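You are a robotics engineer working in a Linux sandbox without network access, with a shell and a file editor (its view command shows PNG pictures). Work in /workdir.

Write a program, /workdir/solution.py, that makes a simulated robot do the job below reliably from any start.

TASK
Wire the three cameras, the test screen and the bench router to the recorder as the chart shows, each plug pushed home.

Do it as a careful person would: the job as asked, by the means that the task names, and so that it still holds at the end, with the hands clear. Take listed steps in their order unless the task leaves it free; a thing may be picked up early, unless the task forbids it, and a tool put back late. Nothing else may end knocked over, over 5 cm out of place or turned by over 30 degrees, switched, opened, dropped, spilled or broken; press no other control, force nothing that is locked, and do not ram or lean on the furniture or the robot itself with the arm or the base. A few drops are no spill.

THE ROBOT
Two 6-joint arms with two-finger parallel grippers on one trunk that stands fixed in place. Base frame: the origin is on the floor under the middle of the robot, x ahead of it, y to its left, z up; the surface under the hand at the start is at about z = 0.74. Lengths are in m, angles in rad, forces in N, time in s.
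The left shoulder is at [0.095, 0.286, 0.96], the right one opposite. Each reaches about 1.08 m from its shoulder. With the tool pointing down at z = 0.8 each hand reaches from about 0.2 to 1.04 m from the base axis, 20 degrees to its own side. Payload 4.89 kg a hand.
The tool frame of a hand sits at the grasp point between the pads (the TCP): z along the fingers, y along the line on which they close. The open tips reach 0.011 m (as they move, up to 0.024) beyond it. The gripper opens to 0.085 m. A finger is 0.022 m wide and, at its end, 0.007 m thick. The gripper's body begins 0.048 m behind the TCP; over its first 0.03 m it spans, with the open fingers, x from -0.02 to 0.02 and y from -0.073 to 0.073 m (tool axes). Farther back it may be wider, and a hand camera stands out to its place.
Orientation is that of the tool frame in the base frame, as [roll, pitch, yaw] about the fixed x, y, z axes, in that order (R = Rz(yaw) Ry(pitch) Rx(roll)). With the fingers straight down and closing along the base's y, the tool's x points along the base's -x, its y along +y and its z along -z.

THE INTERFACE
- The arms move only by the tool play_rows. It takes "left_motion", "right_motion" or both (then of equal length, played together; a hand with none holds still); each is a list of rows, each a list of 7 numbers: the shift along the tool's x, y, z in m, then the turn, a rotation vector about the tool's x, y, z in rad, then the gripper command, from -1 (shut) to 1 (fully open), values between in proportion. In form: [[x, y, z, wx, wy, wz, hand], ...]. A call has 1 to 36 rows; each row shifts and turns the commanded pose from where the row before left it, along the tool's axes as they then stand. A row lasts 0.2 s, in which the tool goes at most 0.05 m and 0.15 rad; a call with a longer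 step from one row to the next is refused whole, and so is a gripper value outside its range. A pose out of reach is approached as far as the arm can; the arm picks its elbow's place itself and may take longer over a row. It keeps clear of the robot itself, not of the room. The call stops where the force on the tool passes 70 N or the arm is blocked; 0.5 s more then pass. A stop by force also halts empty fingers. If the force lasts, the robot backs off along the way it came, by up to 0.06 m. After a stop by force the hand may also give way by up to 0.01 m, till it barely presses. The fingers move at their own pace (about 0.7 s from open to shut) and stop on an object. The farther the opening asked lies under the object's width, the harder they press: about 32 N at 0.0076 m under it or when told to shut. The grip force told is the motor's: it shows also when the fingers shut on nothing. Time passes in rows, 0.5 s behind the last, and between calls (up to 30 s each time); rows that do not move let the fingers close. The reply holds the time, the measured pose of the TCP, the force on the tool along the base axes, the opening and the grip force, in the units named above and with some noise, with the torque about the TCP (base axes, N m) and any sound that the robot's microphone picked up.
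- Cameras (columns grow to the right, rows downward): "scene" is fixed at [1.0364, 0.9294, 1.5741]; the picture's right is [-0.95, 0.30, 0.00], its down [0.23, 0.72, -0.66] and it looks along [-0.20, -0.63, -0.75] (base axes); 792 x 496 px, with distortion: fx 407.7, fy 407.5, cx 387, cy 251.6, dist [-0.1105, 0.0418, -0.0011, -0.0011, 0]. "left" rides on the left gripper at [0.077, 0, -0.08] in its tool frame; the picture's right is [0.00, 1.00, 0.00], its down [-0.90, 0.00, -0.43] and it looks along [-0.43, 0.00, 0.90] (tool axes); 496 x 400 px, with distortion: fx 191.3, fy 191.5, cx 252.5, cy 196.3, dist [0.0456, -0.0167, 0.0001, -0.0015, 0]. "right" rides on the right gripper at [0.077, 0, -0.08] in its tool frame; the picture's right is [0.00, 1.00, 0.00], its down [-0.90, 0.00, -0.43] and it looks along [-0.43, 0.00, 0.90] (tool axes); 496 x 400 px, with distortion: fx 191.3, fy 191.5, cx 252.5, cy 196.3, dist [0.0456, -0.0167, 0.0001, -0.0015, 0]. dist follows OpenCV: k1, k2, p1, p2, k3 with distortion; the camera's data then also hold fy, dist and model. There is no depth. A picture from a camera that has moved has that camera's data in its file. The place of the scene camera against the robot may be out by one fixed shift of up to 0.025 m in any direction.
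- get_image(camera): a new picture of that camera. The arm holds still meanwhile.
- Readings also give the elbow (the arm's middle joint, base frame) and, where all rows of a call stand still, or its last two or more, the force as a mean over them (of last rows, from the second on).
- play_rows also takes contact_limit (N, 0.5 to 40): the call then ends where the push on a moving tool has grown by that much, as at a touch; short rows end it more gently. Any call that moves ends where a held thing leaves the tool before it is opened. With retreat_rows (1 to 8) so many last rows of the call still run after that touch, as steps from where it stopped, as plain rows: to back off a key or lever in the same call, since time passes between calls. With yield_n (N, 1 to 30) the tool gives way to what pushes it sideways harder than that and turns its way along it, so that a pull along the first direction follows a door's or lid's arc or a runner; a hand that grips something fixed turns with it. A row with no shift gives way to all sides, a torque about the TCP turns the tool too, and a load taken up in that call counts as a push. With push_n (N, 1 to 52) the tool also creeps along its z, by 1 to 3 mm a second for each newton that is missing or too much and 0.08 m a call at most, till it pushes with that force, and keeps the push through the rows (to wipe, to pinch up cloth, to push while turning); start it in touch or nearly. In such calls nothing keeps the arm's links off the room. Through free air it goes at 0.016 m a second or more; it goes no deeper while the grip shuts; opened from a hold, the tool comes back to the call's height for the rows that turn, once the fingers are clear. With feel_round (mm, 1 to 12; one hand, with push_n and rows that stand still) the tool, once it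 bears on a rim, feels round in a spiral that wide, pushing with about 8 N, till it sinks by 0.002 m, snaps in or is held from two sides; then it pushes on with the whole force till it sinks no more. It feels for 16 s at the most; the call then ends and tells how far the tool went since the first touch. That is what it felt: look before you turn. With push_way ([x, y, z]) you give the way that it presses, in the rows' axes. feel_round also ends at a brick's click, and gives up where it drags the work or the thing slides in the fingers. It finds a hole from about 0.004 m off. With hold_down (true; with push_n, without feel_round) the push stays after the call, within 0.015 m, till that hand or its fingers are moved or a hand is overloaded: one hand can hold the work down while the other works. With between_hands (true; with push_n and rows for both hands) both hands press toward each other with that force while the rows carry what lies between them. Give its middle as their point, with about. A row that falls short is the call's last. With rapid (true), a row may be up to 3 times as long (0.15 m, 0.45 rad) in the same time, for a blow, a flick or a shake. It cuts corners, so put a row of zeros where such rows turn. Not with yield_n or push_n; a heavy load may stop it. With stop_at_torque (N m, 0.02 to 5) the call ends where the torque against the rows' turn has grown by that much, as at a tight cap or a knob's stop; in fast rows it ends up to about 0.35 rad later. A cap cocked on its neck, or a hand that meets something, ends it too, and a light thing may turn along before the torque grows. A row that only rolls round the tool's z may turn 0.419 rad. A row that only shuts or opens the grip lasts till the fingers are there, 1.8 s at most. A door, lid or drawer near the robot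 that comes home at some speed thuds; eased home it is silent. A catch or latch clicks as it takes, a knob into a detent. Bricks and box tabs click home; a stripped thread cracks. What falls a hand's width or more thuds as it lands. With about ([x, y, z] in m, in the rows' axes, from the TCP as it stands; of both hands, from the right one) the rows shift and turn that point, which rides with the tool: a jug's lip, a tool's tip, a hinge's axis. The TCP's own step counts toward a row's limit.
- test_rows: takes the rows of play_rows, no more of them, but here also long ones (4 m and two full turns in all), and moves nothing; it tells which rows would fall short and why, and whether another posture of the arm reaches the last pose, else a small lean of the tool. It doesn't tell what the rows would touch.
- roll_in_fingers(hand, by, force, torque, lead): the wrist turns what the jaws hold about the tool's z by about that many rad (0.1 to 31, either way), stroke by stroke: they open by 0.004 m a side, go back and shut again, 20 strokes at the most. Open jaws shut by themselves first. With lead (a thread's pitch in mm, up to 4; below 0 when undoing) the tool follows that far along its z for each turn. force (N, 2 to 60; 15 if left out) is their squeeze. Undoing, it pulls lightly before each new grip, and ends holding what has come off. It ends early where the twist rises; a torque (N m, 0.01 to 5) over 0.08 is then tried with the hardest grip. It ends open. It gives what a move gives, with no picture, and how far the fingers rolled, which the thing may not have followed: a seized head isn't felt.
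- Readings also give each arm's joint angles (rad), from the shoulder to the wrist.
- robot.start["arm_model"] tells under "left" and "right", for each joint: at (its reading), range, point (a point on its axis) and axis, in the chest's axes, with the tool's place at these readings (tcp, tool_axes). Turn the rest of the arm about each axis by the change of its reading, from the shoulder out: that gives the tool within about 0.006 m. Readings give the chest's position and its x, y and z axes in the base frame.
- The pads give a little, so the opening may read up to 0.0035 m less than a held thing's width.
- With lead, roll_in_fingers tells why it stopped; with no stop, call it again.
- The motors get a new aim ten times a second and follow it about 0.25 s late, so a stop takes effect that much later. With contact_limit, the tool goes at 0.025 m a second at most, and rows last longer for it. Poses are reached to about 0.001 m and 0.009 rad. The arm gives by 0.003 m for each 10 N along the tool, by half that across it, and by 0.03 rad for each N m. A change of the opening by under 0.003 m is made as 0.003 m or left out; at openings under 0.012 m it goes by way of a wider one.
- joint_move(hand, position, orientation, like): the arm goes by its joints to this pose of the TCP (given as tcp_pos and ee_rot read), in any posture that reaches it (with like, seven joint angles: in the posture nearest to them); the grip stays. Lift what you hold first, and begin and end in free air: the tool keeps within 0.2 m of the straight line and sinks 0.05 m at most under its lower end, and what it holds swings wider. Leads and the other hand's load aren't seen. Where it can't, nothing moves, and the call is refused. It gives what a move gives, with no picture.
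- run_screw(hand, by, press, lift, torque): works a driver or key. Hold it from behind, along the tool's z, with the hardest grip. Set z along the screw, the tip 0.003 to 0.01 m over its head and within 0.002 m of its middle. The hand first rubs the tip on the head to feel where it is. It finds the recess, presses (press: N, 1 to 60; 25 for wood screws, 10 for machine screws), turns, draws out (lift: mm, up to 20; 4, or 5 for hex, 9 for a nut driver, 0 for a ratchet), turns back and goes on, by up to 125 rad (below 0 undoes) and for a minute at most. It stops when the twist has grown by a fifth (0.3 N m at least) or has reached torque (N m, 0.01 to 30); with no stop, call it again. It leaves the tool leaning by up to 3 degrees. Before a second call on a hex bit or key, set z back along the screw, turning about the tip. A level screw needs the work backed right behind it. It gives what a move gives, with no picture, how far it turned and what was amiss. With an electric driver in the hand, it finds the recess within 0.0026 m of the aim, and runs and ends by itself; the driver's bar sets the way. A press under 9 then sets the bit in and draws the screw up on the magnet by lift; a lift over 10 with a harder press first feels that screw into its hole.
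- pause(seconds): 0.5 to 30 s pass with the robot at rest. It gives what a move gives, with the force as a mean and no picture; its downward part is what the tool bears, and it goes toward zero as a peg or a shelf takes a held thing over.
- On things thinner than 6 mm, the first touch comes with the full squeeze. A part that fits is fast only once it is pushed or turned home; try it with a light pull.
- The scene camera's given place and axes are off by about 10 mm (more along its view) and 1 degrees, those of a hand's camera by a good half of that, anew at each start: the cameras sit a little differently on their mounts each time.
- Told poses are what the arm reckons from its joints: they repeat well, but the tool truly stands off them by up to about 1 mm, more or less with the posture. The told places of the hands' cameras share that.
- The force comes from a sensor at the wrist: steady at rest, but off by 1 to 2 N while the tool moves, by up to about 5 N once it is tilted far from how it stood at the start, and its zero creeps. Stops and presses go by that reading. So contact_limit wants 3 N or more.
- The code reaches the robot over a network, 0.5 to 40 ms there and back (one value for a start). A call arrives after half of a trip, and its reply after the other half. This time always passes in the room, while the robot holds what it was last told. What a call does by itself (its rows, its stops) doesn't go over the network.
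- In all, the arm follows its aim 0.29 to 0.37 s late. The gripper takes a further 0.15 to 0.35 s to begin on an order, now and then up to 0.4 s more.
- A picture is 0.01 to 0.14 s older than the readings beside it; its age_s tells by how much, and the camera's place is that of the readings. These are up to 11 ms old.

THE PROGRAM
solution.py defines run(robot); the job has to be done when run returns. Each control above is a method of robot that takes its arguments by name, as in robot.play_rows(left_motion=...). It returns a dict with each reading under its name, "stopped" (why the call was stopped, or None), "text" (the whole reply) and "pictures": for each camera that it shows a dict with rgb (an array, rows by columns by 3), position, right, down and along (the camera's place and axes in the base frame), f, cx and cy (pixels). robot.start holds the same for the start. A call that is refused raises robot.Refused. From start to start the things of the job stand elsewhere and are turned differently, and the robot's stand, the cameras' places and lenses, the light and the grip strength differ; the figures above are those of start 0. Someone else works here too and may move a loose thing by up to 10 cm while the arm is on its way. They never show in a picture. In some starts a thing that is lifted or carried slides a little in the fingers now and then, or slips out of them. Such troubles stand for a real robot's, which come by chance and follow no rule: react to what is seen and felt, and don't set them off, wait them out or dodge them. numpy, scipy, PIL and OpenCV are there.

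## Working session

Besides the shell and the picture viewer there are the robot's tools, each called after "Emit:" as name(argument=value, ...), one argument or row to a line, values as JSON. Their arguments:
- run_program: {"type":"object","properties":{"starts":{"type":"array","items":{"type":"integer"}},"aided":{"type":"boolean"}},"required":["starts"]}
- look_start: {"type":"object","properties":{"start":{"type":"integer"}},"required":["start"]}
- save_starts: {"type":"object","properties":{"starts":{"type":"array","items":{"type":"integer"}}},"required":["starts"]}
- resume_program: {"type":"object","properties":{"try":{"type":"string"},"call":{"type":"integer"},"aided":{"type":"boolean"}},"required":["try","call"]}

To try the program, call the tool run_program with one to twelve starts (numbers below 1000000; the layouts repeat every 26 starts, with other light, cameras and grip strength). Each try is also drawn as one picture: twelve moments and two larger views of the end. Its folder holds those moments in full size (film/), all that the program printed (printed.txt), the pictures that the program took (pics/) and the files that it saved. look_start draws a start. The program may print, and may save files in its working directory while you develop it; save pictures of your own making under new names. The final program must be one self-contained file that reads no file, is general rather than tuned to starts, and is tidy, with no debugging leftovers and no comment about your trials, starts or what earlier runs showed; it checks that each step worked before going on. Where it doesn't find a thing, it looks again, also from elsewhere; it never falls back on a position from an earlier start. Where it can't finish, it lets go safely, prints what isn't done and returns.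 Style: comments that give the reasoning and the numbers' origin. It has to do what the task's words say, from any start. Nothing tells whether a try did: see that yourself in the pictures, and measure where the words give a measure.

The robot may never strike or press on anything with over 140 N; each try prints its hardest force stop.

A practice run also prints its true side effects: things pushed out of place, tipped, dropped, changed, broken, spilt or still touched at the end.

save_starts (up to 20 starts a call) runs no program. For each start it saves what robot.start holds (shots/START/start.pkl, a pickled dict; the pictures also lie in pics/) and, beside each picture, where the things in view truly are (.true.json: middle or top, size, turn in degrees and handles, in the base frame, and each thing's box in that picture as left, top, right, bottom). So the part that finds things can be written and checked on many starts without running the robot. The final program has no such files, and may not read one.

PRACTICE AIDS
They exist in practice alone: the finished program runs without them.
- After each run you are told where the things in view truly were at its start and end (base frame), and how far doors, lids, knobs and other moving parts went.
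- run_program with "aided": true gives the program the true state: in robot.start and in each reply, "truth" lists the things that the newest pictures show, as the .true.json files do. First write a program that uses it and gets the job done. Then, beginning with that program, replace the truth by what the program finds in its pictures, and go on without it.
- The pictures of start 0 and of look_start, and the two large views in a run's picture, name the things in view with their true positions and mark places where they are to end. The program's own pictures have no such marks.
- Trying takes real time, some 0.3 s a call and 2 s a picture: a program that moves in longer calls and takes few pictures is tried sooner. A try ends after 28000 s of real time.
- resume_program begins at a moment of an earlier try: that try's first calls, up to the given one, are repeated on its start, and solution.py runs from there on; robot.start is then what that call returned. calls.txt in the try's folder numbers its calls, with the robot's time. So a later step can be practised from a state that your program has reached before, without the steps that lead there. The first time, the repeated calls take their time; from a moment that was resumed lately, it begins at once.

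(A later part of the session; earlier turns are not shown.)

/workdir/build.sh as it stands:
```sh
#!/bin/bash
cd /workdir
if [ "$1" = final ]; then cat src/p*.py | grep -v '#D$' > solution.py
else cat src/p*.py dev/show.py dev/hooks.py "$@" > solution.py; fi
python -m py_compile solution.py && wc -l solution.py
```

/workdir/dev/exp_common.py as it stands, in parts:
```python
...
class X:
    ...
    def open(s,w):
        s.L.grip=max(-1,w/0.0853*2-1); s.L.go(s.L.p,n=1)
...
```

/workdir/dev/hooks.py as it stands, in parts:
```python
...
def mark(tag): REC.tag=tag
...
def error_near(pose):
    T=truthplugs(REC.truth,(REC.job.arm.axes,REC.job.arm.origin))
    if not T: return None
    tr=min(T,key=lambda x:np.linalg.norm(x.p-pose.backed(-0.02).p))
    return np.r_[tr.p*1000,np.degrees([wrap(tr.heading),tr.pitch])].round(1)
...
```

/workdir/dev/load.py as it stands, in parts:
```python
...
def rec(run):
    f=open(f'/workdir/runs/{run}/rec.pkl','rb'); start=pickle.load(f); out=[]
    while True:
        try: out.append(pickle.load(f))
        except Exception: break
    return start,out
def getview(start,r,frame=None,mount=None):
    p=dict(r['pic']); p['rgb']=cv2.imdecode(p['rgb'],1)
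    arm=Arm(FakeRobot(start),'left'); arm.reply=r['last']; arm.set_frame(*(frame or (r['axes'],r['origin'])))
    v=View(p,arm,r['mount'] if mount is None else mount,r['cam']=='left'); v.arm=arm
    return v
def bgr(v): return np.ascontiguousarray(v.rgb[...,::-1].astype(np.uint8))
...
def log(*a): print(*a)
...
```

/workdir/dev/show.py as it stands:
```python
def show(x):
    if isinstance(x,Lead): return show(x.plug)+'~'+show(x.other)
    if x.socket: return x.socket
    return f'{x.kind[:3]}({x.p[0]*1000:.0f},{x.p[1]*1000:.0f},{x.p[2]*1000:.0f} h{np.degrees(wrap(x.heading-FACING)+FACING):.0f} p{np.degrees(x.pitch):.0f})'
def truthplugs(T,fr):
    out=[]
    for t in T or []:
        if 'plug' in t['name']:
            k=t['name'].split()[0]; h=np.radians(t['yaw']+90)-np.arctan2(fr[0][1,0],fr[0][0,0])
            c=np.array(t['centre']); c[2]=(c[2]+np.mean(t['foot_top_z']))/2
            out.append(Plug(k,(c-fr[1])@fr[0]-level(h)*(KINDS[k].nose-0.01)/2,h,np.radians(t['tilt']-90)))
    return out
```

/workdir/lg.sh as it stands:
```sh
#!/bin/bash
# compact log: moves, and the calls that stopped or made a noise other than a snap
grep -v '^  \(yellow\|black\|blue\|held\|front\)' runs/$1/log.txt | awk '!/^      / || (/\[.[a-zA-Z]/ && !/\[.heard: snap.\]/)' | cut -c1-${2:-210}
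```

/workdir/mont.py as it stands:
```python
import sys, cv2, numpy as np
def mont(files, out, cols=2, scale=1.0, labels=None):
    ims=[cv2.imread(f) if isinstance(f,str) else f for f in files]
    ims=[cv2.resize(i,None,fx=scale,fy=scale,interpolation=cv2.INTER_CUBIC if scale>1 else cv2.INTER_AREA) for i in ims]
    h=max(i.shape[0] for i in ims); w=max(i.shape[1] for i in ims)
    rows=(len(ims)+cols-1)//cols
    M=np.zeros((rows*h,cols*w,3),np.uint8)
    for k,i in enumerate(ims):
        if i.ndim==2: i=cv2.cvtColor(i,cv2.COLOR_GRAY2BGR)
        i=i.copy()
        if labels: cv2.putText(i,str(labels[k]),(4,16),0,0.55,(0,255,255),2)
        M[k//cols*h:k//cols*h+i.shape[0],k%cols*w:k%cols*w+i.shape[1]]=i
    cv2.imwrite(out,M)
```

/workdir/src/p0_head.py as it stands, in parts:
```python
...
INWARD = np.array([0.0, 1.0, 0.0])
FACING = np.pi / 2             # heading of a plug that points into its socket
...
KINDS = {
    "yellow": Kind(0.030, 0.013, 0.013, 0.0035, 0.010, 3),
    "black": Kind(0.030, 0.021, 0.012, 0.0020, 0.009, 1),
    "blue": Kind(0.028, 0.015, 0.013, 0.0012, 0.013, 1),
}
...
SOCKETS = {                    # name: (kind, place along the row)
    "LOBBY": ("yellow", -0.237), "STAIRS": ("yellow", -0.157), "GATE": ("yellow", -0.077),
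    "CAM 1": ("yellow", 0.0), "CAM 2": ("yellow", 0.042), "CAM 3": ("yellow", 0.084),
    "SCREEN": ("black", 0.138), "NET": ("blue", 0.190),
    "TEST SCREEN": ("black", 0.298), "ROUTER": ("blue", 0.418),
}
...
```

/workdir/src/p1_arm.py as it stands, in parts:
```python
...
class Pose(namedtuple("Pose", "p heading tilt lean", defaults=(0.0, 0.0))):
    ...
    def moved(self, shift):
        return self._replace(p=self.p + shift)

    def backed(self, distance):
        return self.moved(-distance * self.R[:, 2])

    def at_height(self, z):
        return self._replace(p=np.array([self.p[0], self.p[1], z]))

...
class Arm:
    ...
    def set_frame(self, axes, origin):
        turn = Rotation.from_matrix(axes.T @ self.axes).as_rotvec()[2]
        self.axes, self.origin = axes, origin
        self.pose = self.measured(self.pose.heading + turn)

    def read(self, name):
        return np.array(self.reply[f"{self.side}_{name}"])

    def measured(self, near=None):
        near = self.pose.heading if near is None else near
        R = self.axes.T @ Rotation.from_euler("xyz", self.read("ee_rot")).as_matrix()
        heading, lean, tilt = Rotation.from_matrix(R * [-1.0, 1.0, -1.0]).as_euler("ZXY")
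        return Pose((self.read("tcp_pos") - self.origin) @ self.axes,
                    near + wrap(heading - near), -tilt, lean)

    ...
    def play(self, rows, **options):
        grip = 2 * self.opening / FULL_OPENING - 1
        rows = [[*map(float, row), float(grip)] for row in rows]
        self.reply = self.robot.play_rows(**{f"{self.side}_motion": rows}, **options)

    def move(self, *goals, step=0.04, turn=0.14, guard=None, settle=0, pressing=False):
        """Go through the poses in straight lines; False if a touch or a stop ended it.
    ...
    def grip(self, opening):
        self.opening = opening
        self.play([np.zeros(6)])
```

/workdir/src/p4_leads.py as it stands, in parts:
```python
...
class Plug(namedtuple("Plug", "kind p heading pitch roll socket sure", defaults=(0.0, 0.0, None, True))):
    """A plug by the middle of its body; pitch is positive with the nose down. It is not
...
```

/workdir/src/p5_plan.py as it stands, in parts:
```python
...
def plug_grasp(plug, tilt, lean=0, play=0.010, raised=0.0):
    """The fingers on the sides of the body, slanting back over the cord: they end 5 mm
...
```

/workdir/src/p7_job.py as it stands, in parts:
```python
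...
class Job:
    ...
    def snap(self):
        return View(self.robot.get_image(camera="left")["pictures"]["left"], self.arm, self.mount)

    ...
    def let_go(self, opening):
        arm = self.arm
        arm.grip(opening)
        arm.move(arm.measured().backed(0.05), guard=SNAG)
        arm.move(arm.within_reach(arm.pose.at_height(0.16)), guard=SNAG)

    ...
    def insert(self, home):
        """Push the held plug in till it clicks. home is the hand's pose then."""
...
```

View /workdir/v/a.png

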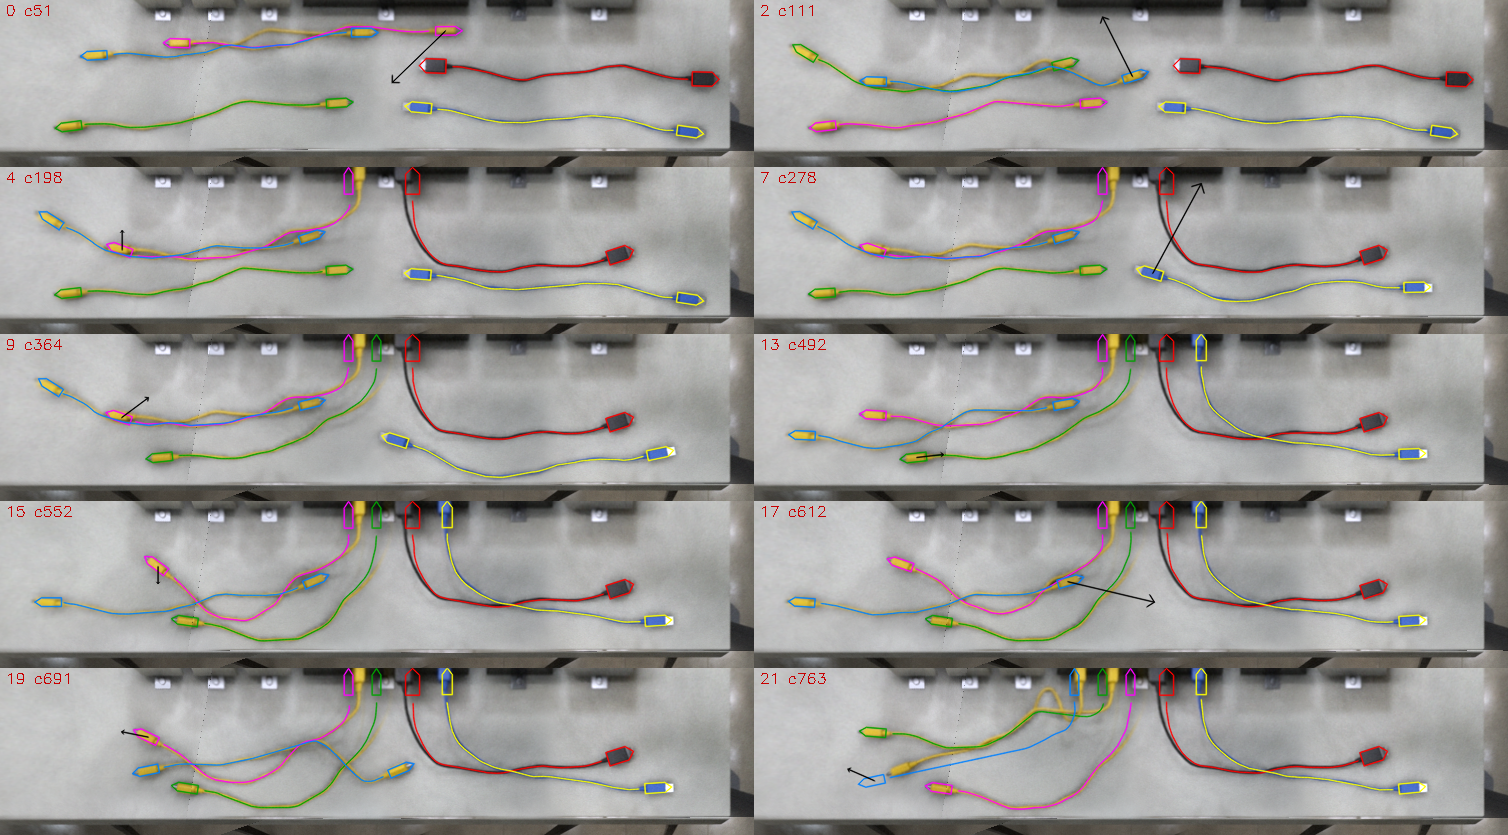

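```bash
cd /workdir && grep -A32 'MOVE 18 ' runs/009_start1/log.txt | cut -c1-200 | sed -n 8,27p; grep -A13 'MOVE 9 ' runs/009_start1/log.txt | cut -c1-200 | sed -n 6,11p;  grep -A16 'MOVE 14 ' runs/009_start1/log.txt | cut -c1-200 | sed -n 6,14p; grep -B3 -A14 front runs/009_start1/log.txt | sed -n 1,38p | cut -c1-150; ls dev; cat dev/load.py
```

```text
      649 1189 {'contact_limit': 4.0} p [ 111.2 -140.8   28.3] F [0.4 0.1 0. ] w 22.4 0.1 
      650 1190  p [ 111.2 -140.8   28.4] F [0.5 0.4 0.1] w 12.9 37.9 
  held [-1.2  0.4 -1.5 -0.2  0.  -5.   2.9]
      652 1198 {'contact_limit': 7.0} p [ -0.5 -64.4  87. ] F [ 0.1 -0.9 -0.8] w 13.2 38.0 
      653 1200 {'contact_limit': 7.0} p [  0.7 -43.4  61.8] F [-0.4 -0.4 -0.9] w 13.2 37.2 
      654 1201  p [ -0.3 -43.9  61.7] F [-0.6  0.1 -0.8] w 13.2 37.9 
  front [ -0.3 -31.7  41.7  89.   -6. ]
      656 1202  p [ -0.1 -40.   61.8] F [-0.6 -0.2 -1.2] w 13.2 38.0 
      657 1203  p [ -0.2 -37.1  61.9] F [-0.3 -0.7 -1.3] w 13.2 38.0 
      658 1204  p [  0.2 -36.2  62.5] F [ 3.7 -3.3  0.6] w 13.2 37.4 
      659 1205  p [  0.5 -35.1  62.6] F [ 3.8 -4.6  2.3] w 13.2 37.6 
      660 1206  p [  0.5 -33.9  62.6] F [ 3.2 -5.4  2.2] w 13.2 37.8 
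      661 1206  p [  0.5 -32.3  62.7] F [ 3.4 -9.3  3.3] w 13.2 38.4 
      662 1207  p [  0.4 -31.8  62.8] F [  5.  -14.    3.5] w 13.2 38.2 
      663 1208  p [  0.6 -31.5  62.7] F [  5.  -17.5   3.8] w 13.2 38.0 
      664 1209  p [  0.5 -31.   62.9] F [  5.7 -24.1   4.1] w 13.2 37.6 
      665 1210  p [  0.5 -30.3  62.7] F [  6.7 -26.2   3.7] w 13.2 38.0 
      666 1211  p [  0.5 -30.1  62.9] F [  6.2 -31.8   4.5] w 13.2 37.3 
      667 1212  p [  0.3 -28.1  62.3] F [  6.4 -31.5   3.3] w 13.2 37.6 
      668 1212  p [  0.5 -27.5  62.2] F [  6.5 -37.1   4.2] w 12.9 37.7 
      370 662 {'contact_limit': 4.0} p [-263.2 -123.2   53.7] F [0.4 0.3 0.6] w 14.0 0.0 
      371 663 {'contact_limit': 4.0} p [-266.5 -124.1   34.2] F [0.1 0.4 0.8] w 13.7 0.0 
      372 665  p [-266.5 -124.1   34.3] F [0.2 0.4 0.6] w 0.0 30.6 
      373 666  p [-266.5 -124.1   34.3] F [0.2 0.2 0.6] w 14.0 0.1 
      374 669 {'contact_limit': 7.0} p [-262.  -124.5   84. ] F [-0.1 -0.1  0.3] w 14.0 0.0 
      375 672 {'contact_limit': 7.0} p [-262.2 -124.7  159.8] F [ 0.1  0.4 -0.5] w 14.0 0.1 
      528 952 {'contact_limit': 4.0} p [-227.6 -120.2   44.6] F [ 0.  -0.3 -0.5] w 14.0 0.0 
      529 953 {'contact_limit': 4.0} p [-236.2 -119.3   26.7] F [ 0.3  0.1 -0.7] w 14.0 0.0 
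      530 955  p [-236.2 -119.2   26.7] F [ 0.4  0.1 -0.7] w 2.5 38.2 
  held [-3.9  8.  -0.2 -7.2  0.   0.   0. ]
      532 959 {'contact_limit': 7.0} p [-190.7 -112.9   88.3] F [-0.3 -0.1 -0.6] w 2.5 38.3 
      533 962 {'contact_limit': 4.0} p [-190.3 -113.6   27.9] F [-0.3  0.3 -0.4] w 2.5 38.0 
      534 963  p [-190.3 -113.6   27.9] F [-0.3 -0.  -0.1] w 12.3 0.0 
      535 966 {'contact_limit': 7.0} p [-168.7 -113.8   73.1] F [-0.1 -0.1 -1.6] w 12.3 0.0 
      536 970 {'contact_limit': 7.0} p [-169.2 -113.8  159.6] F [ 0.1  0.1 -1.1] w 12.3 0.0 
      121 225 {'contact_limit': 7.0} p [ 41.8 -65.4  88.9] F [-0.6 -0.1 -1.2] w 12.9 37.4 
      122 228 {'contact_limit': 7.0} p [ 41.9 -43.2  61. ] F [-0.8 -0.2 -0.5] w 12.9 38.2 
      123 229  p [ 41.9 -42.9  61.8] F [-0.6 -0.1 -0.6] w 12.9 38.0 
  front [ 42.1 -31.7  40.2  90.   -2. ]
      125 230  p [ 42.4 -39.3  62. ] F [-0.4 -0.3 -1.3] w 12.9 37.4 
      126 231  p [ 42.5 -37.2  62. ] F [-0.9 -0.1 -0.8] w 12.9 37.9 
      127 231  p [ 43.  -35.4  62.4] F [ 0.8 -0.6  1.3] w 12.9 37.5 
      128 232  p [ 42.8 -34.2  62.5] F [ 2.1 -2.7  1.9] w 12.9 37.9 
      129 233  p [ 42.8 -32.5  62.5] F [ 1.5 -5.3  2.5] w 12.9 38.1 
      130 234  p [ 43.  -31.9  62.7] F [ 1.  -7.1  2.5] w 12.9 38.1 
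      131 235  p [ 42.7 -30.   62.4] F [ 2.5 -8.3  2.9] w 12.9 38.2 
      132 236  p [ 42.8 -28.1  62.6] F [ 2.2 -8.6  2.6] w 12.9 37.9 ['heard: snap']
      133 236  p [ 42.9 -27.1  62.5] F [  3.8 -11.4   3.6] w 12.9 37.9 
      134 237  p [ 43.  -27.   62.6] F [  3.5 -16.4   3.8] w 12.9 37.8 
      135 238  p [ 43.  -27.   62.6] F [-0.4 -0.5 -0.2] w 12.9 37.8 
      136 240  p [ 42.9 -27.1  62.6] F [-0.5 -0.4 -0.2] w 20.7 0.0 
      137 243 {'contact_limit': 7.0} p [ 43.4 -46.1 108.9] F [-0.4 -0.1 -0.8] w 20.7 0.0 
      138 245 {'contact_limit': 7.0} p [ 42.8 -46.7 159.6] F [-0.7 -0.1 -1. ] w 20.7 0.0 
--
      164 297 {'contact_limit': 7.0} p [138.  -65.3  87.8] F [-0.5  0.5 -1.3] w 20.7 37.9 
      165 299 {'contact_limit': 7.0} p [138.6 -44.3  62.5] F [-1.  -0.  -1.1] w 20.7 37.7 
      166 300  p [137.9 -43.6  62.1] F [-1.2 -0.2 -1. ] w 20.7 37.7 
  front [138.3 -33.9  40.   90.    0. ]
      168 301  p [137.5 -39.9  62.2] F [-0.6 -0.4 -1.3] w 20.7 38.2 
      169 302  p [137.8 -37.6  62.4] F [-0.5  0.1 -1.2] w 20.7 38.1 
      170 303  p [138.3 -36.3  62.2] F [-0.6  0.2 -1. ] w 20.7 37.6 
      171 304  p [138.  -34.3  62.4] F [-0.6 -0.4 -0.5] w 20.7 37.6 
      172 304  p [137.9 -33.4  62.4] F [ 1.1 -4.1  0. ] w 20.7 37.9 
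      173 305  p [138.  -33.2  62.6] F [ 1.8 -9.8  0.9] w 20.7 37.5 
      174 306  p [138.6 -31.4  62.8] F [  3.4 -12.4   0.7] w 20.7 37.7 
      175 307  p [138.6 -31.2  62.8] F [  4.8 -16.    3.1] w 20.7 38.0 
      176 308  p [138.6 -29.6  62.7] F [  4.5 -17.7   2. ] w 20.7 38.0 
      177 309  p [138.7 -29.4  62.8] F [  4.7 -22.8   4.2] w 20.7 38.0 
      178 309  p [138.7 -25.4  62.8] F [  1.8 -16.5   3.2] w 20.7 37.5 ['heard: snap']
      179 310  p [138.7 -24.8  62.7] F [-2.5  2.3 -0.8] w 20.7 37.8 
      180 312  p [139.2 -26.   62.7] F [-0.9  0.2 -0.4] w 28.8 0.0 
      181 314 {'contact_limit': 7.0} p [137.9 -45.8 108.2] F [-0.6  0.5 -1. ] w 28.8 0.2 
--
base0.py
cal0.py
exp1.py
exp_common.py
face0.py
geo1.py
geo2.py
hooks.py
load.py
main_collect.py
review.py
show.py
t_cal.py
t_close.py
t_crop.py
t_dims.py
t_drape.py
t_layouts.py
t_leads.py
t_plan.py
t_strip.py
t_surveys.py
import glob, pickle, json, sys, time
sys.path.insert(0,'/workdir')
from mont import mont
for f in sorted(glob.glob('/workdir/src/p*.py')): exec(compile(open(f).read(),f,'exec'))
np.set_printoptions(precision=4,suppress=True,linewidth=200)
class FakeRobot:
    def __init__(s,start): s.start=start
def rec(run):
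    f=open(f'/workdir/runs/{run}/rec.pkl','rb'); start=pickle.load(f); out=[]
    while True:
        try: out.append(pickle.load(f))
        except Exception: break
    return start,out
def getview(start,r,frame=None,mount=None):
    p=dict(r['pic']); p['rgb']=cv2.imdecode(p['rgb'],1)
    arm=Arm(FakeRobot(start),'left'); arm.reply=r['last']; arm.set_frame(*(frame or (r['axes'],r['origin'])))
    v=View(p,arm,r['mount'] if mount is None else mount,r['cam']=='left'); v.arm=arm
    return v
def bgr(v): return np.ascontiguousarray(v.rgb[...,::-1].astype(np.uint8))
def calframe(run):
    mount,Wd=pickle.load(open(f'/workdir/runs/{run}/cal.pkl','rb'))
    xs=np.array([x for _,x in SOCKETS.values()]); c=np.polyfit(xs,Wd,1); ax=turned('Z',np.arctan2(c[0,1],c[0,0]))
    return (ax,Wd.mean(0)-ax@[xs.mean(),0,SOCKET_HEIGHT]),mount
exec(open('/workdir/dev/show.py').read())
def log(*a): print(*a)
def ortho(views,res=0.00075,z=0.004):
    g=plane_grid(z*UP,level(0),INWARD,np.arange(-0.48,0.65,res),np.arange(0.01,-0.24,-res))
    acc=np.zeros(g.shape[:2]+(3,));W=np.zeros(g.shape[:2])+1e-30
    for v in views:
        px=v.pixels(g).astype(np.float32); d=unit(v.p-g)
        w=cv2.remap(v.clear,px,None,cv2.INTER_NEAREST)*d[...,2]**40
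        acc+=cv2.remap(v.colour,px,None,cv2.INTER_LINEAR)*w[...,None]; W+=w
    im=np.ascontiguousarray(np.clip(acc/W[...,None]*190,0,255).astype(np.uint8)[...,::-1])
    to=lambda P:np.round((np.asarray(P)[...,:2]-[-0.48,0.01])*[1,-1]/res*16).astype(np.int32)
    return im,to
def drawplug(im,to,p,col=(0,0,255)):
    k=KINDS[p.kind];w=k.width/2
    P=p.p+np.array([(-.015,-w,0),(.015,-w,0),(.025,0,0),(.015,w,0),(-.015,w,0)])@p.R.T
    cv2.polylines(im,[to(P)],True,col,1,cv2.LINE_AA,4)
def crop(v,p,kind=None,half=0.035,size=150,plug=None):
    c=v.pixels(p[None])[0]; s=half*v.K[0,0]/max((p-v.p)@v.R[:,2],0.03); k=size/(2*s)
    M=np.array([[k,0,size/2-k*c[0]],[0,k,size/2-k*c[1]]])
    src=np.clip(v.colour[...,::-1]*190,0,255).astype(np.uint8) if kind is None else np.dstack([v.share[kind]*255,v.share[kind]*255,np.maximum(v.share[kind]*255,(1-v.telling[kind])*120)]).astype(np.uint8)
    im=cv2.warpAffine(src,M,(size,size),flags=cv2.INTER_LINEAR)
    if plug is not None:
        for q in outline(plug,v)[1]: cv2.circle(im,tuple(int(x) for x in np.clip((M@[*q,1]),-999,999)*16),10,(0,0,255),-1,cv2.LINE_AA,4)
    return im
COLS=[(255,0,255),(0,160,0),(255,128,0),(0,0,255),(0,255,255)]
def drawleads(im,to,leads):
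    for i,l in enumerate(leads):
        cv2.polylines(im,[to(l.cord)],False,COLS[i%5],1,cv2.LINE_AA,4)
        for p in l[:2]: drawplug(im,to,p,COLS[i%5])
def fancy(x):
    if isinstance(x,dict) and '__' in x: return globals()[x['__']](*[fancy(y) for y in x['v']])
    if isinstance(x,list): return [fancy(y) for y in x]
    if isinstance(x,dict): return {k:fancy(y) for k,y in x.items()}
    return x
```

```bash
cd /workdir && for s in 16 19; do ./lg.sh 009_start$s 130 | grep -v 'there\|close'; done
```

```text
mount [ 0.0022  0.0031 -0.0073 -0.0071  0.0067  0.0034] origin [0.8573 0.3289 0.7403] counts [ 5  4  8  9  8 10  8  8  7  3]
MOVE 0 yel(-123,-21,7 h152 p3) -> yel(-253,-113,6 h180 p0) -1.97 shift [152.  15. -17.] [-119.  -31.   32.] 1.04
MOVE 1 blu(170,-169,6 h177 p0) -> NET -0.2 push [177.  25.   0.] [ 182. -170.   28.] 0.0
MOVE 2 yel(138,-75,7 h10 p-0) -> CAM 1 -0.35 push [10. 25.  0.] [127. -76.  28.] 0.0
MOVE 3 yel(95,-127,7 h9 p-2) -> yel(135,-113,6 h0 p0) 1.28 push [ 9. 25.  0.] [  85. -128.   28.] 0.0
MOVE 4 bla(431,-28,6 h2 p2) -> bla(431,-85,6 h0 p0) 1.51 cord [41. 40.  0.] [384. -37.  25.] 2.19
      207 366 {'contact_limit': 4.0} p [381.5 -38.5  29.3] F [-1.3 -0.4  2.2] w 20.7 0.1 ["stopped in row 2 (left hand): the force
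  FAILED
MOVE 5 bla(432,-27,6 h3 p1) -> bla(432,-85,6 h0 p0) 1.82 cord [139.  40.   0.] [366. -32.  25.] 2.64
MOVE 6 bla(423,-113,6 h-16 p0) -> bla(463,-141,6 h0 p0) 0.99 push [-16.  25.   0.] [ 413. -110.   28.] 0.0
MOVE 7 yel(135,-115,6 h0 p0) -> CAM 2 0.14 push [ 0. 25.  0.] [ 124. -115.   28.] 0.0
MOVE 8 bla(80,-38,6 h157 p0) -> bla(120,-141,6 h180 p0) 1.3 shift [157.  25.  -9.] [ 89. -46.  31.] 0.49
MOVE 9 bla(119,-143,6 h181 p-0) -> SCREEN -0.16 push [181.  25.   0.] [ 130. -143.   28.] 0.0
MOVE 10 blu(494,-186,6 h-2 p0) -> blu(534,-85,6 h0 p0) 0.51 push [-2. 25.  0.] [ 482. -186.   28.] 0.0
MOVE 11 yel(38,-161,7 h3 p-1) -> CAM 3 2.29 push [ 3. 25.  0.] [  27. -161.   28.] 0.0
MOVE 12 yel(-315,-116,7 h167 p2) -> GATE -1.02 push [167.  25.   0.] [-305. -118.   28.] 0.0
MOVE 13 yel(-229,-178,7 h183 p1) -> STAIRS 0.0 push [183.  25.   0.] [-218. -177.   28.] 0.0
MOVE 14 yel(-267,-57,7 h150 p1) -> LOBBY 0.0 push [150.  25.   0.] [-258.  -62.   28.] 0.0
MOVE 15 bla(449,-151,6 h8 p-0) -> TEST SCREEN 0.0 push [ 8. 25.  0.] [ 438. -152.   28.] 0.0
MOVE 16 blu(517,-86,6 h13 p-0) -> ROUTER 0.0 push [13. 25.  0.] [505. -89.  28.] 0.0
mount [-0.0023 -0.0049  0.0054  0.0056 -0.012   0.0126] origin [0.8577 0.327  0.7401] counts [6 4 5 8 7 7 7 3 9 2]
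MOVE 0 yel(201,-43,6 h3 p0) -> yel(121,-85,6 h0 p0) -4.76 shift [3. 5. 9.] [195. -48.  33.] 0.91
MOVE 1 yel(14,-185,6 h-8 p-0) -> CAM 1 -0.42 push [-8. 25.  0.] [   3. -183.   28.] 0.0
MOVE 2 blu(154,-156,6 h180 p0) -> NET 0.0 push [180.  25.   0.] [ 166. -156.   28.] 0.0
MOVE 3 yel(121,-85,6 h-1 p-0) -> CAM 2 0.68 push [-1. 25.  0.] [110. -85.  28.] 0.0
MOVE 4 bla(95,-27,7 h169 p-0) -> bla(95,-85,6 h180 p0) 1.25 cord [180.   5.   0.] [227. -63.  25.] 1.97
MOVE 5 yel(-326,-139,7 h178 p1) -> yel(-326,-113,6 h180 p0) 1.24 push [178.  25.   0.] [-315. -140.   28.] 0.16
MOVE 6 bla(105,-37,6 h163 p-2) -> bla(105,-85,6 h180 p0) 1.36 shift [163.  32.  -9.] [116. -45.  31.] 0.61
MOVE 7 bla(105,-84,6 h178 p0) -> SCREEN 0.0 push [178.  25.   0.] [116. -85.  28.] 0.0
MOVE 8 yel(34,-145,7 h1 p-0) -> CAM 3 0.47 push [ 1. 25.  0.] [  24. -145.   28.] 0.0
MOVE 9 yel(-326,-113,7 h178 p0) -> GATE -0.66 push [178.  25.   0.] [-315. -114.   28.] 0.0
MOVE 10 yel(-240,-165,7 h185 p1) -> STAIRS 0.0 push [185.  25.   0.] [-229. -164.   28.] 0.0
MOVE 11 yel(-276,-38,7 h155 p-1) -> LOBBY 0.54 push [155.  32.   0.] [-265.  -43.   28.] 0.67
MOVE 12 bla(452,-100,6 h19 p-0) -> TEST SCREEN 0.0 push [19. 25.  0.] [ 442. -103.   28.] 0.0
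MOVE 13 blu(457,-170,6 h15 p-0) -> ROUTER 0.0 push [15. 25.  0.] [ 446. -173.   28.] 0.0
```

```bash
cd /workdir && cat > /tmp/fr.py <<'E'
exec(open('/workdir/dev/load.py').read())
start,R=rec(sys.argv[1]); r=R[-1]
np.set_printoptions(precision=7)
print('AX=np.array(%r); OR=np.array(%r); MOUNT=np.array(%r)'%(r['axes'].tolist(),r['origin'].tolist(),r['mount'].tolist()))
E
python /tmp/fr.py 009_start1 > dev/exp2.py; cat >> dev/exp2.py <<'E'
def _run(robot):
    job=Job(robot); robot.job=job; arm=job.arm; job.mount=MOUNT
    arm.set_frame(AX,OR); arm.pose=arm.measured(FACING); arm.opening=0.0
    mark('exp')
    def pull(home):
        arm.move(arm.measured(),pressing=True)
        p=arm.measured()
        for d in np.arange(0.003,0.03,0.003):
            arm.move(p.moved(-d*INWARD),pressing=True)
            if arm.measured().p[1]<home.p[1]-0.017: break
    def trial(home,dx,dz,dp,mode):
        log('TRIAL',dx,dz,dp,mode)
        tip=np.array([home.p[0],0.01,0.04])
        h=home._replace(tilt=home.tilt+np.radians(dp)); h=h._replace(p=tip+h.R@((home.p-tip)@home.R)).moved(np.array([dx,0,dz])/1000)
        arm.move(h.moved(-0.018*INWARD),settle=2); job.snap(); log('  front',error_near(arm.measured()))
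        f0=arm.force; off=np.zeros(3)
        for depth in np.arange(-0.014,0.014,0.002):
            arm.move(h.moved(depth*INWARD+off),pressing=True)
            f=arm.force-f0
            if mode=='own': off+=f*[1,0,1]*0.0002
            if 'snap' in arm.reply['text'] or -f[1]>(30 if mode=='own' else 5): break
        if mode!='own' and 'snap' not in arm.reply['text']:
            arm.play([np.zeros(6)]*mode[2],push_n=mode[0],feel_round=mode[1],push_way=[float(v) for v in INWARD@arm.pose.R])
            arm.pose=arm.measured()
            arm.play([np.zeros(6)]*2)
        job.snap(); log('  after',error_near(arm.measured()))
        pull(home)
    home=arm.measured().moved(0.018*INWARD+np.array([0.0015,0,0.0005]))
    for t in [(-1.5,0,0,(28,4,5)),(3,0,0,(28,4,5)),(0,3,0,(28,4,30)),(-2,-2,0,(12,4,5))]: trial(home,*t)
    job.insert(home); job.let_go(0.023)
    for name,trials in (('CAM 2',[(3,0,0,(28,4,5)),(-1,3,0,(28,4,5)),(-1.3,1.5,6,(28,4,5)),(-1.3,1.5,6,'own'),(1.3,-1.5,-6,'own')]),('SCREEN',[(2.5,0,0,(28,4,5)),(-1,-2.5,0,(28,4,5)),(-0.8,0.5,4,'own'),(0,0,0,'own')])):
        kind,x=SOCKETS[name]
        plug=Plug(kind,np.array([x+0.0012,-KINDS[kind].length/2,0.0405]),FACING)
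        g=plug_grasp(plug,25); arm.opening=g.opening
        arm.move(g.pose.backed(0.05).at_height(0.16),g.pose.backed(0.05)); arm.move(g.pose,guard=4.0,settle=1); arm.grip(0.0)
        home=arm.measured(); log('UNPLUG',name); pull(home)
        for t in trials: trial(home,*t)
        job.insert(home); job.let_go(g.opening)
E
./build.sh dev/exp2.py
```

```text
1351 solution.py
```

Emit:
resume_program(
  try="009_start1",
  call=290,
  aided=true,
)

```text
start 1: the program ran to its end; ended at 838 s after 310 calls; force stops 0; side effects: none; picture: runs/010_start1/film.png
truly, at the start (base frame, m): yellow video lead middle [0.832, 0.601, 0.743]; yellow video plug middle [0.96, 0.754, 0.746], turned -40.0 degrees; yellow video plug middle [0.703, 0.448, 0.746], turned 140.0 degrees; yellow video lead middle [0.88, 0.498, 0.743]; yellow video plug middle [1.008, 0.651, 0.746], turned -40.0 degrees; yellow video plug middle [0.75, 0.347, 0.747], turned 137.0 degrees; yellow video lead middle [0.798, 0.403, 0.744]; yellow video plug middle [0.933, 0.55, 0.747], turned -43.0 degrees; yellow video plug middle [0.663, 0.255, 0.746], turned 137.0 degrees; black screen lead middle [0.489, 0.169, 0.743]; black screen plug middle [0.637, 0.303, 0.746], turned -48.0 degrees; black screen plug middle [0.341, 0.035, 0.746], turned 132.0 degrees; blue network lead middle [0.455, 0.235, 0.743]; blue network plug middle [0.611, 0.364, 0.746], turned -50.0 degrees; blue network plug middle [0.3, 0.105, 0.746], turned 130.0 degrees
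truly, at the end (base frame, m): yellow video lead middle [0.832, 0.601, 0.743]; yellow video plug middle [0.96, 0.754, 0.746], turned -40.0 degrees; yellow video plug middle [0.703, 0.448, 0.746], turned 140.0 degrees; yellow video lead middle [0.895, 0.594, 0.744]; yellow video plug middle [1.059, 0.697, 0.746], turned -71.0 degrees; yellow video plug middle [0.761, 0.447, 0.747], turned 147.0 degrees; yellow video lead middle [0.822, 0.508, 0.752]; yellow video plug middle [0.954, 0.652, 0.747], turned -50.0 degrees; yellow video plug middle [0.782, 0.344, 0.781], turned -135.0 degrees; black screen lead middle [0.556, 0.271, 0.752]; black screen plug middle [0.714, 0.276, 0.78], turned -135.0 degrees; black screen plug middle [0.422, 0.136, 0.746], turned 151.0 degrees; blue network lead middle [0.508, 0.239, 0.753]; blue network plug middle [0.679, 0.237, 0.78], turned -134.0 degrees; blue network plug middle [0.347, 0.127, 0.746], turned 138.0 degrees; wiring chart middle [1.069, 0.25, 0.873], turned -133.0 degrees
```

```bash
cd /workdir; awk '/TRIAL|UNPLUG|front|after|push_n|snap|stopped|Error|Refused/' runs/010_start1/log.txt | cut -c1-420
```

```text
TRIAL -1.5 0 0 (28, 4, 5)
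  front [189.9 -32.4  41.2  91.    0. ]
      6 535 {'push_n': 28, 'feel_round': 4} p [191.1 -26.4  62.7] F [-1.5 -1.8 -1. ] w 14.8 37.8 ['the left tool went since the first touch: [0.0073, -0.0097, 0.0]', 'stopped in row 5 (left hand): it sank and bears again, or is held from two sides; the commanded pose is now the measured one']
      7 536  p [191.2 -26.5  62.7] F [-1.1 -1.8 -1.1] w 14.8 37.6 ['heard: snap']
  after [191.3 -15.4  40.7  90.   -2. ]
TRIAL 3 0 0 (28, 4, 5)
  front [194.8 -33.1  41.   90.   -1. ]
      21 553 {'push_n': 28, 'feel_round': 4} p [191.4 -24.6  62.1] F [-0.8 -1.3 -0.9] w 15.1 37.4 ['the left tool went since the first touch: [0.0119, -0.0071, 0.0001]', 'heard: snap', 'stopped in row 5 (left hand): it sank and bears again, or is held from two sides; the commanded pose is now the measured one']
  after [191.3 -14.   40.7  91.   -2. ]
TRIAL 0 3 0 (28, 4, 30)
  front [191.3 -32.4  44.2  90.    0. ]
      37 569 {'push_n': 28, 'feel_round': 4} p [191.3 -25.2  62.6] F [ 0.  -3.4 -2.4] w 14.8 37.7 ['the left tool went since the first touch: [0.009, -0.0092, -0.0028]', 'heard: snap', 'stopped in row 20 (left hand): it sank and bears again, or is held from two sides; the commanded pose is now the measured one']
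  after [191.3 -15.4  40.7  91.   -3. ]
TRIAL -2 -2 0 (12, 4, 5)
  front [189.2 -33.1  39.2  90.    0. ]
      53 586 {'push_n': 12, 'feel_round': 4} p [191.6 -29.   62.2] F [-1.9 -0.2 -0.5] w 14.8 37.9 ['the left tool went since the first touch: [0.0045, -0.0082, 0.0016]', 'stopped in row 5 (left hand): it sank and bears again, or is held from two sides; the commanded pose is now the measured one']
  after [191.3 -18.2  40.7  91.   -2. ]
  front [190.6 -33.1  41.   91.   -2. ]
      74 604  p [191.1 -26.4  62.3] F [ -0.8 -12.   -0.1] w 14.8 37.6 ['heard: snap']
UNPLUG CAM 2
TRIAL 3 0 0 (28, 4, 5)
  front [ 47.1 -33.8  41.2  90.   -2. ]
      97 634 {'push_n': 28, 'feel_round': 4} p [ 43.3 -25.2  62.4] F [-1.  -1.  -0.6] w 12.9 37.4 ['the left tool went since the first touch: [0.009, -0.0051, 0.0006]', 'heard: snap', 'stopped in row 5 (left hand): it sank and bears again, or is held from two sides; the commanded pose is now the measured one']
  after [ 42.8 -15.4  41.2  90.   -4. ]
TRIAL -1 3 0 (28, 4, 5)
  front [ 41.4 -33.8  44.   90.   -1. ]
      115 651 {'push_n': 28, 'feel_round': 4} p [ 42.7 -25.4  62.3] F [-1.8 -2.3 -0.4] w 12.9 37.4 ['the left tool went since the first touch: [0.0058, -0.0079, -0.0027]', 'heard: snap', 'stopped in row 5 (left hand): it sank and bears again, or is held from two sides; the commanded pose is now the measured one']
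  after [ 42.8 -15.4  41.   90.   -4. ]
TRIAL -1.3 1.5 6 (28, 4, 5)
  front [ 41.4 -33.8  40.   90.    4. ]
      135 670 {'push_n': 28, 'feel_round': 4} p [ 43.8 -27.   59.5] F [-1.  -1.8 -1. ] w 12.9 37.6 ['the left tool went since the first touch: [0.0034, -0.005, 0.0013]', 'heard: snap', 'stopped in row 5 (left hand): it sank and bears again, or is held from two sides; the commanded pose is now the measured one']
  after [ 42.8 -15.4  40.   90.    1. ]
TRIAL -1.3 1.5 6 own
  front [ 41.4 -33.8  40.   90.    3. ]
      155 685  p [ 42.9 -28.9  58.5] F [ 0.1 -8.4  0.2] w 12.9 38.2 ['heard: snap']
  after [ 42.8 -16.8  39.   90.    3. ]
TRIAL 1.3 -1.5 -6 own
  front [ 44.2 -33.8  42.   90.   -9. ]
  after [ 43.5 -20.4  44.   90.  -10. ]
  front [ 42.8 -33.8  41.   90.   -2. ]
      195 718  p [ 43.1 -26.6  61.4] F [-0.9 -8.   0.6] w 12.9 38.1 ['heard: snap']
UNPLUG SCREEN
TRIAL 2.5 0 0 (28, 4, 5)
  front [141.1 -32.5  40.   90.    0. ]
      219 752 {'push_n': 28, 'feel_round': 4} p [139.3 -24.3  64.3] F [-0.1 -1.8 -0.5] w 20.7 37.9 ['the left tool went since the first touch: [0.0092, -0.0062, 0.0024]', 'stopped in row 5 (left hand): it sank and bears again, or is held from two sides; the commanded pose is now the measured one']
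  after [139.7 -17.   42.   90.   -5. ]
TRIAL -1 -2.5 0 (28, 4, 5)
  front [139.  -33.2  38.   90.    3. ]
      238 776 {'push_n': 28, 'feel_round': 4} p [139.  -23.8  63.7] F [-1.2 -1.5 -0.9] w 20.7 38.2 ['the left tool went since the first touch: [0.0063, -0.0071, 0.004]', 'heard: snap', 'stopped in row 5 (left hand): it sank and bears again, or is held from two sides; the commanded pose is now the measured one']
  after [139.  -16.3  41.2  90.   -4. ]
TRIAL -0.8 0.5 4 own
  front [139.  -33.2  39.2  90.    8. ]
      261 795  p [139.  -27.9  58.9] F [  0.7 -19.7  -1.7] w 20.7 37.7 ['heard: snap']
  after [139.  -16.3  38.   90.    5. ]
TRIAL 0 0 0 own
  front [138.3 -33.9  39.7  90.    1. ]
      282 811  p [139.  -25.4  61.3] F [ -0.6 -16.4  -0.4] w 20.7 37.6 ['heard: snap']
  after [139.  -14.9  40.   90.    0. ]
  front [139.  -33.2  40.7  90.    1. ]
      305 830  p [138.8 -25.5  61.1] F [  1.1 -15.1   1. ] w 20.7 38.0 ['heard: snap']
```

```bash
cd /workdir
sed -i "s/np.radians(t\['tilt'\]-90)/np.radians(90-t['tilt'])/" dev/show.py
cat dev/t_surveys.py; cat > /tmp/v.py <<'E'
exec(open('/workdir/dev/load.py').read())
ims=[]
for run,idx in (('009_start1',21),('009_start24',15)):
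    start,R=rec(run); cur=[]; n=-1
    for r in R:
        if r.get('tag')=='survey': cur.append(r)
        elif r.get('note')=='survey':
            n+=1
            if n==idx: ims+=[bgr(getview(start,cur[k])) for k in (0,1,6)]
            cur=[]
mont(ims,'/workdir/v/a.png',3)
E
python /tmp/v.py
```

```text
import os; os.environ['OMP_NUM_THREADS']='1'; os.environ['OPENBLAS_NUM_THREADS']='1'
exec(open('/workdir/dev/load.py').read())
cv2.setNumThreads(1)
from multiprocessing import Pool
def surveys(run):
    start,R=rec(run); cur=[]; out=[]
    for r in R:
        if r.get('tag')=='survey': cur.append(r)
        elif r.get('note')=='survey': out.append((cur,r)); cur=[]
    return start,out
def one(arg):
    run,_,which=arg.partition(':'); start,S=surveys(run); out=[]
    for n in [int(a) for a in which.split(',') if a] or range(len(S)):
        C,r=S[n]; views=[read_colours(getview(start,c)) for c in C]; sp=Space(views); seats=fancy(r['seats'])
        T=sum([truthplugs(c['truth'],(r['axes'],r['origin'])) for c in C],[]); s=f'{run}:{n}'
        for kind in KINDS:
            rk=find_leads(sp,views,kind,[seats[k] for k in r['seated'] if SOCKETS[k][0]==kind])
            s+=f' | {kind[:3]} '+(f'{rk[0][1]:.0f} +{rk[min(1,len(rk)-1)][0]-rk[0][0]:.0f}' if rk else 'NONE')
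            for l in rk[0][2] if rk else []:
                for p in l[:2]:
                    if not T: continue
                    tr=min((x for x in T if x.kind==kind),key=lambda x:np.linalg.norm(x.p-p.p),default=p)
                    e=np.r_[(p.p-tr.p)*1000,np.degrees(wrap(p.heading-tr.heading))]
                    s+=(show(p)+str(e.round()) if abs(e[:3]).max()>3 or abs(e[3])>7 else '')
        out.append(s)
    return '\n'.join(out)
if __name__=='__main__':
    with Pool(2) as p:
        for o in p.imap(one,sys.argv[1:]): print(o)
```

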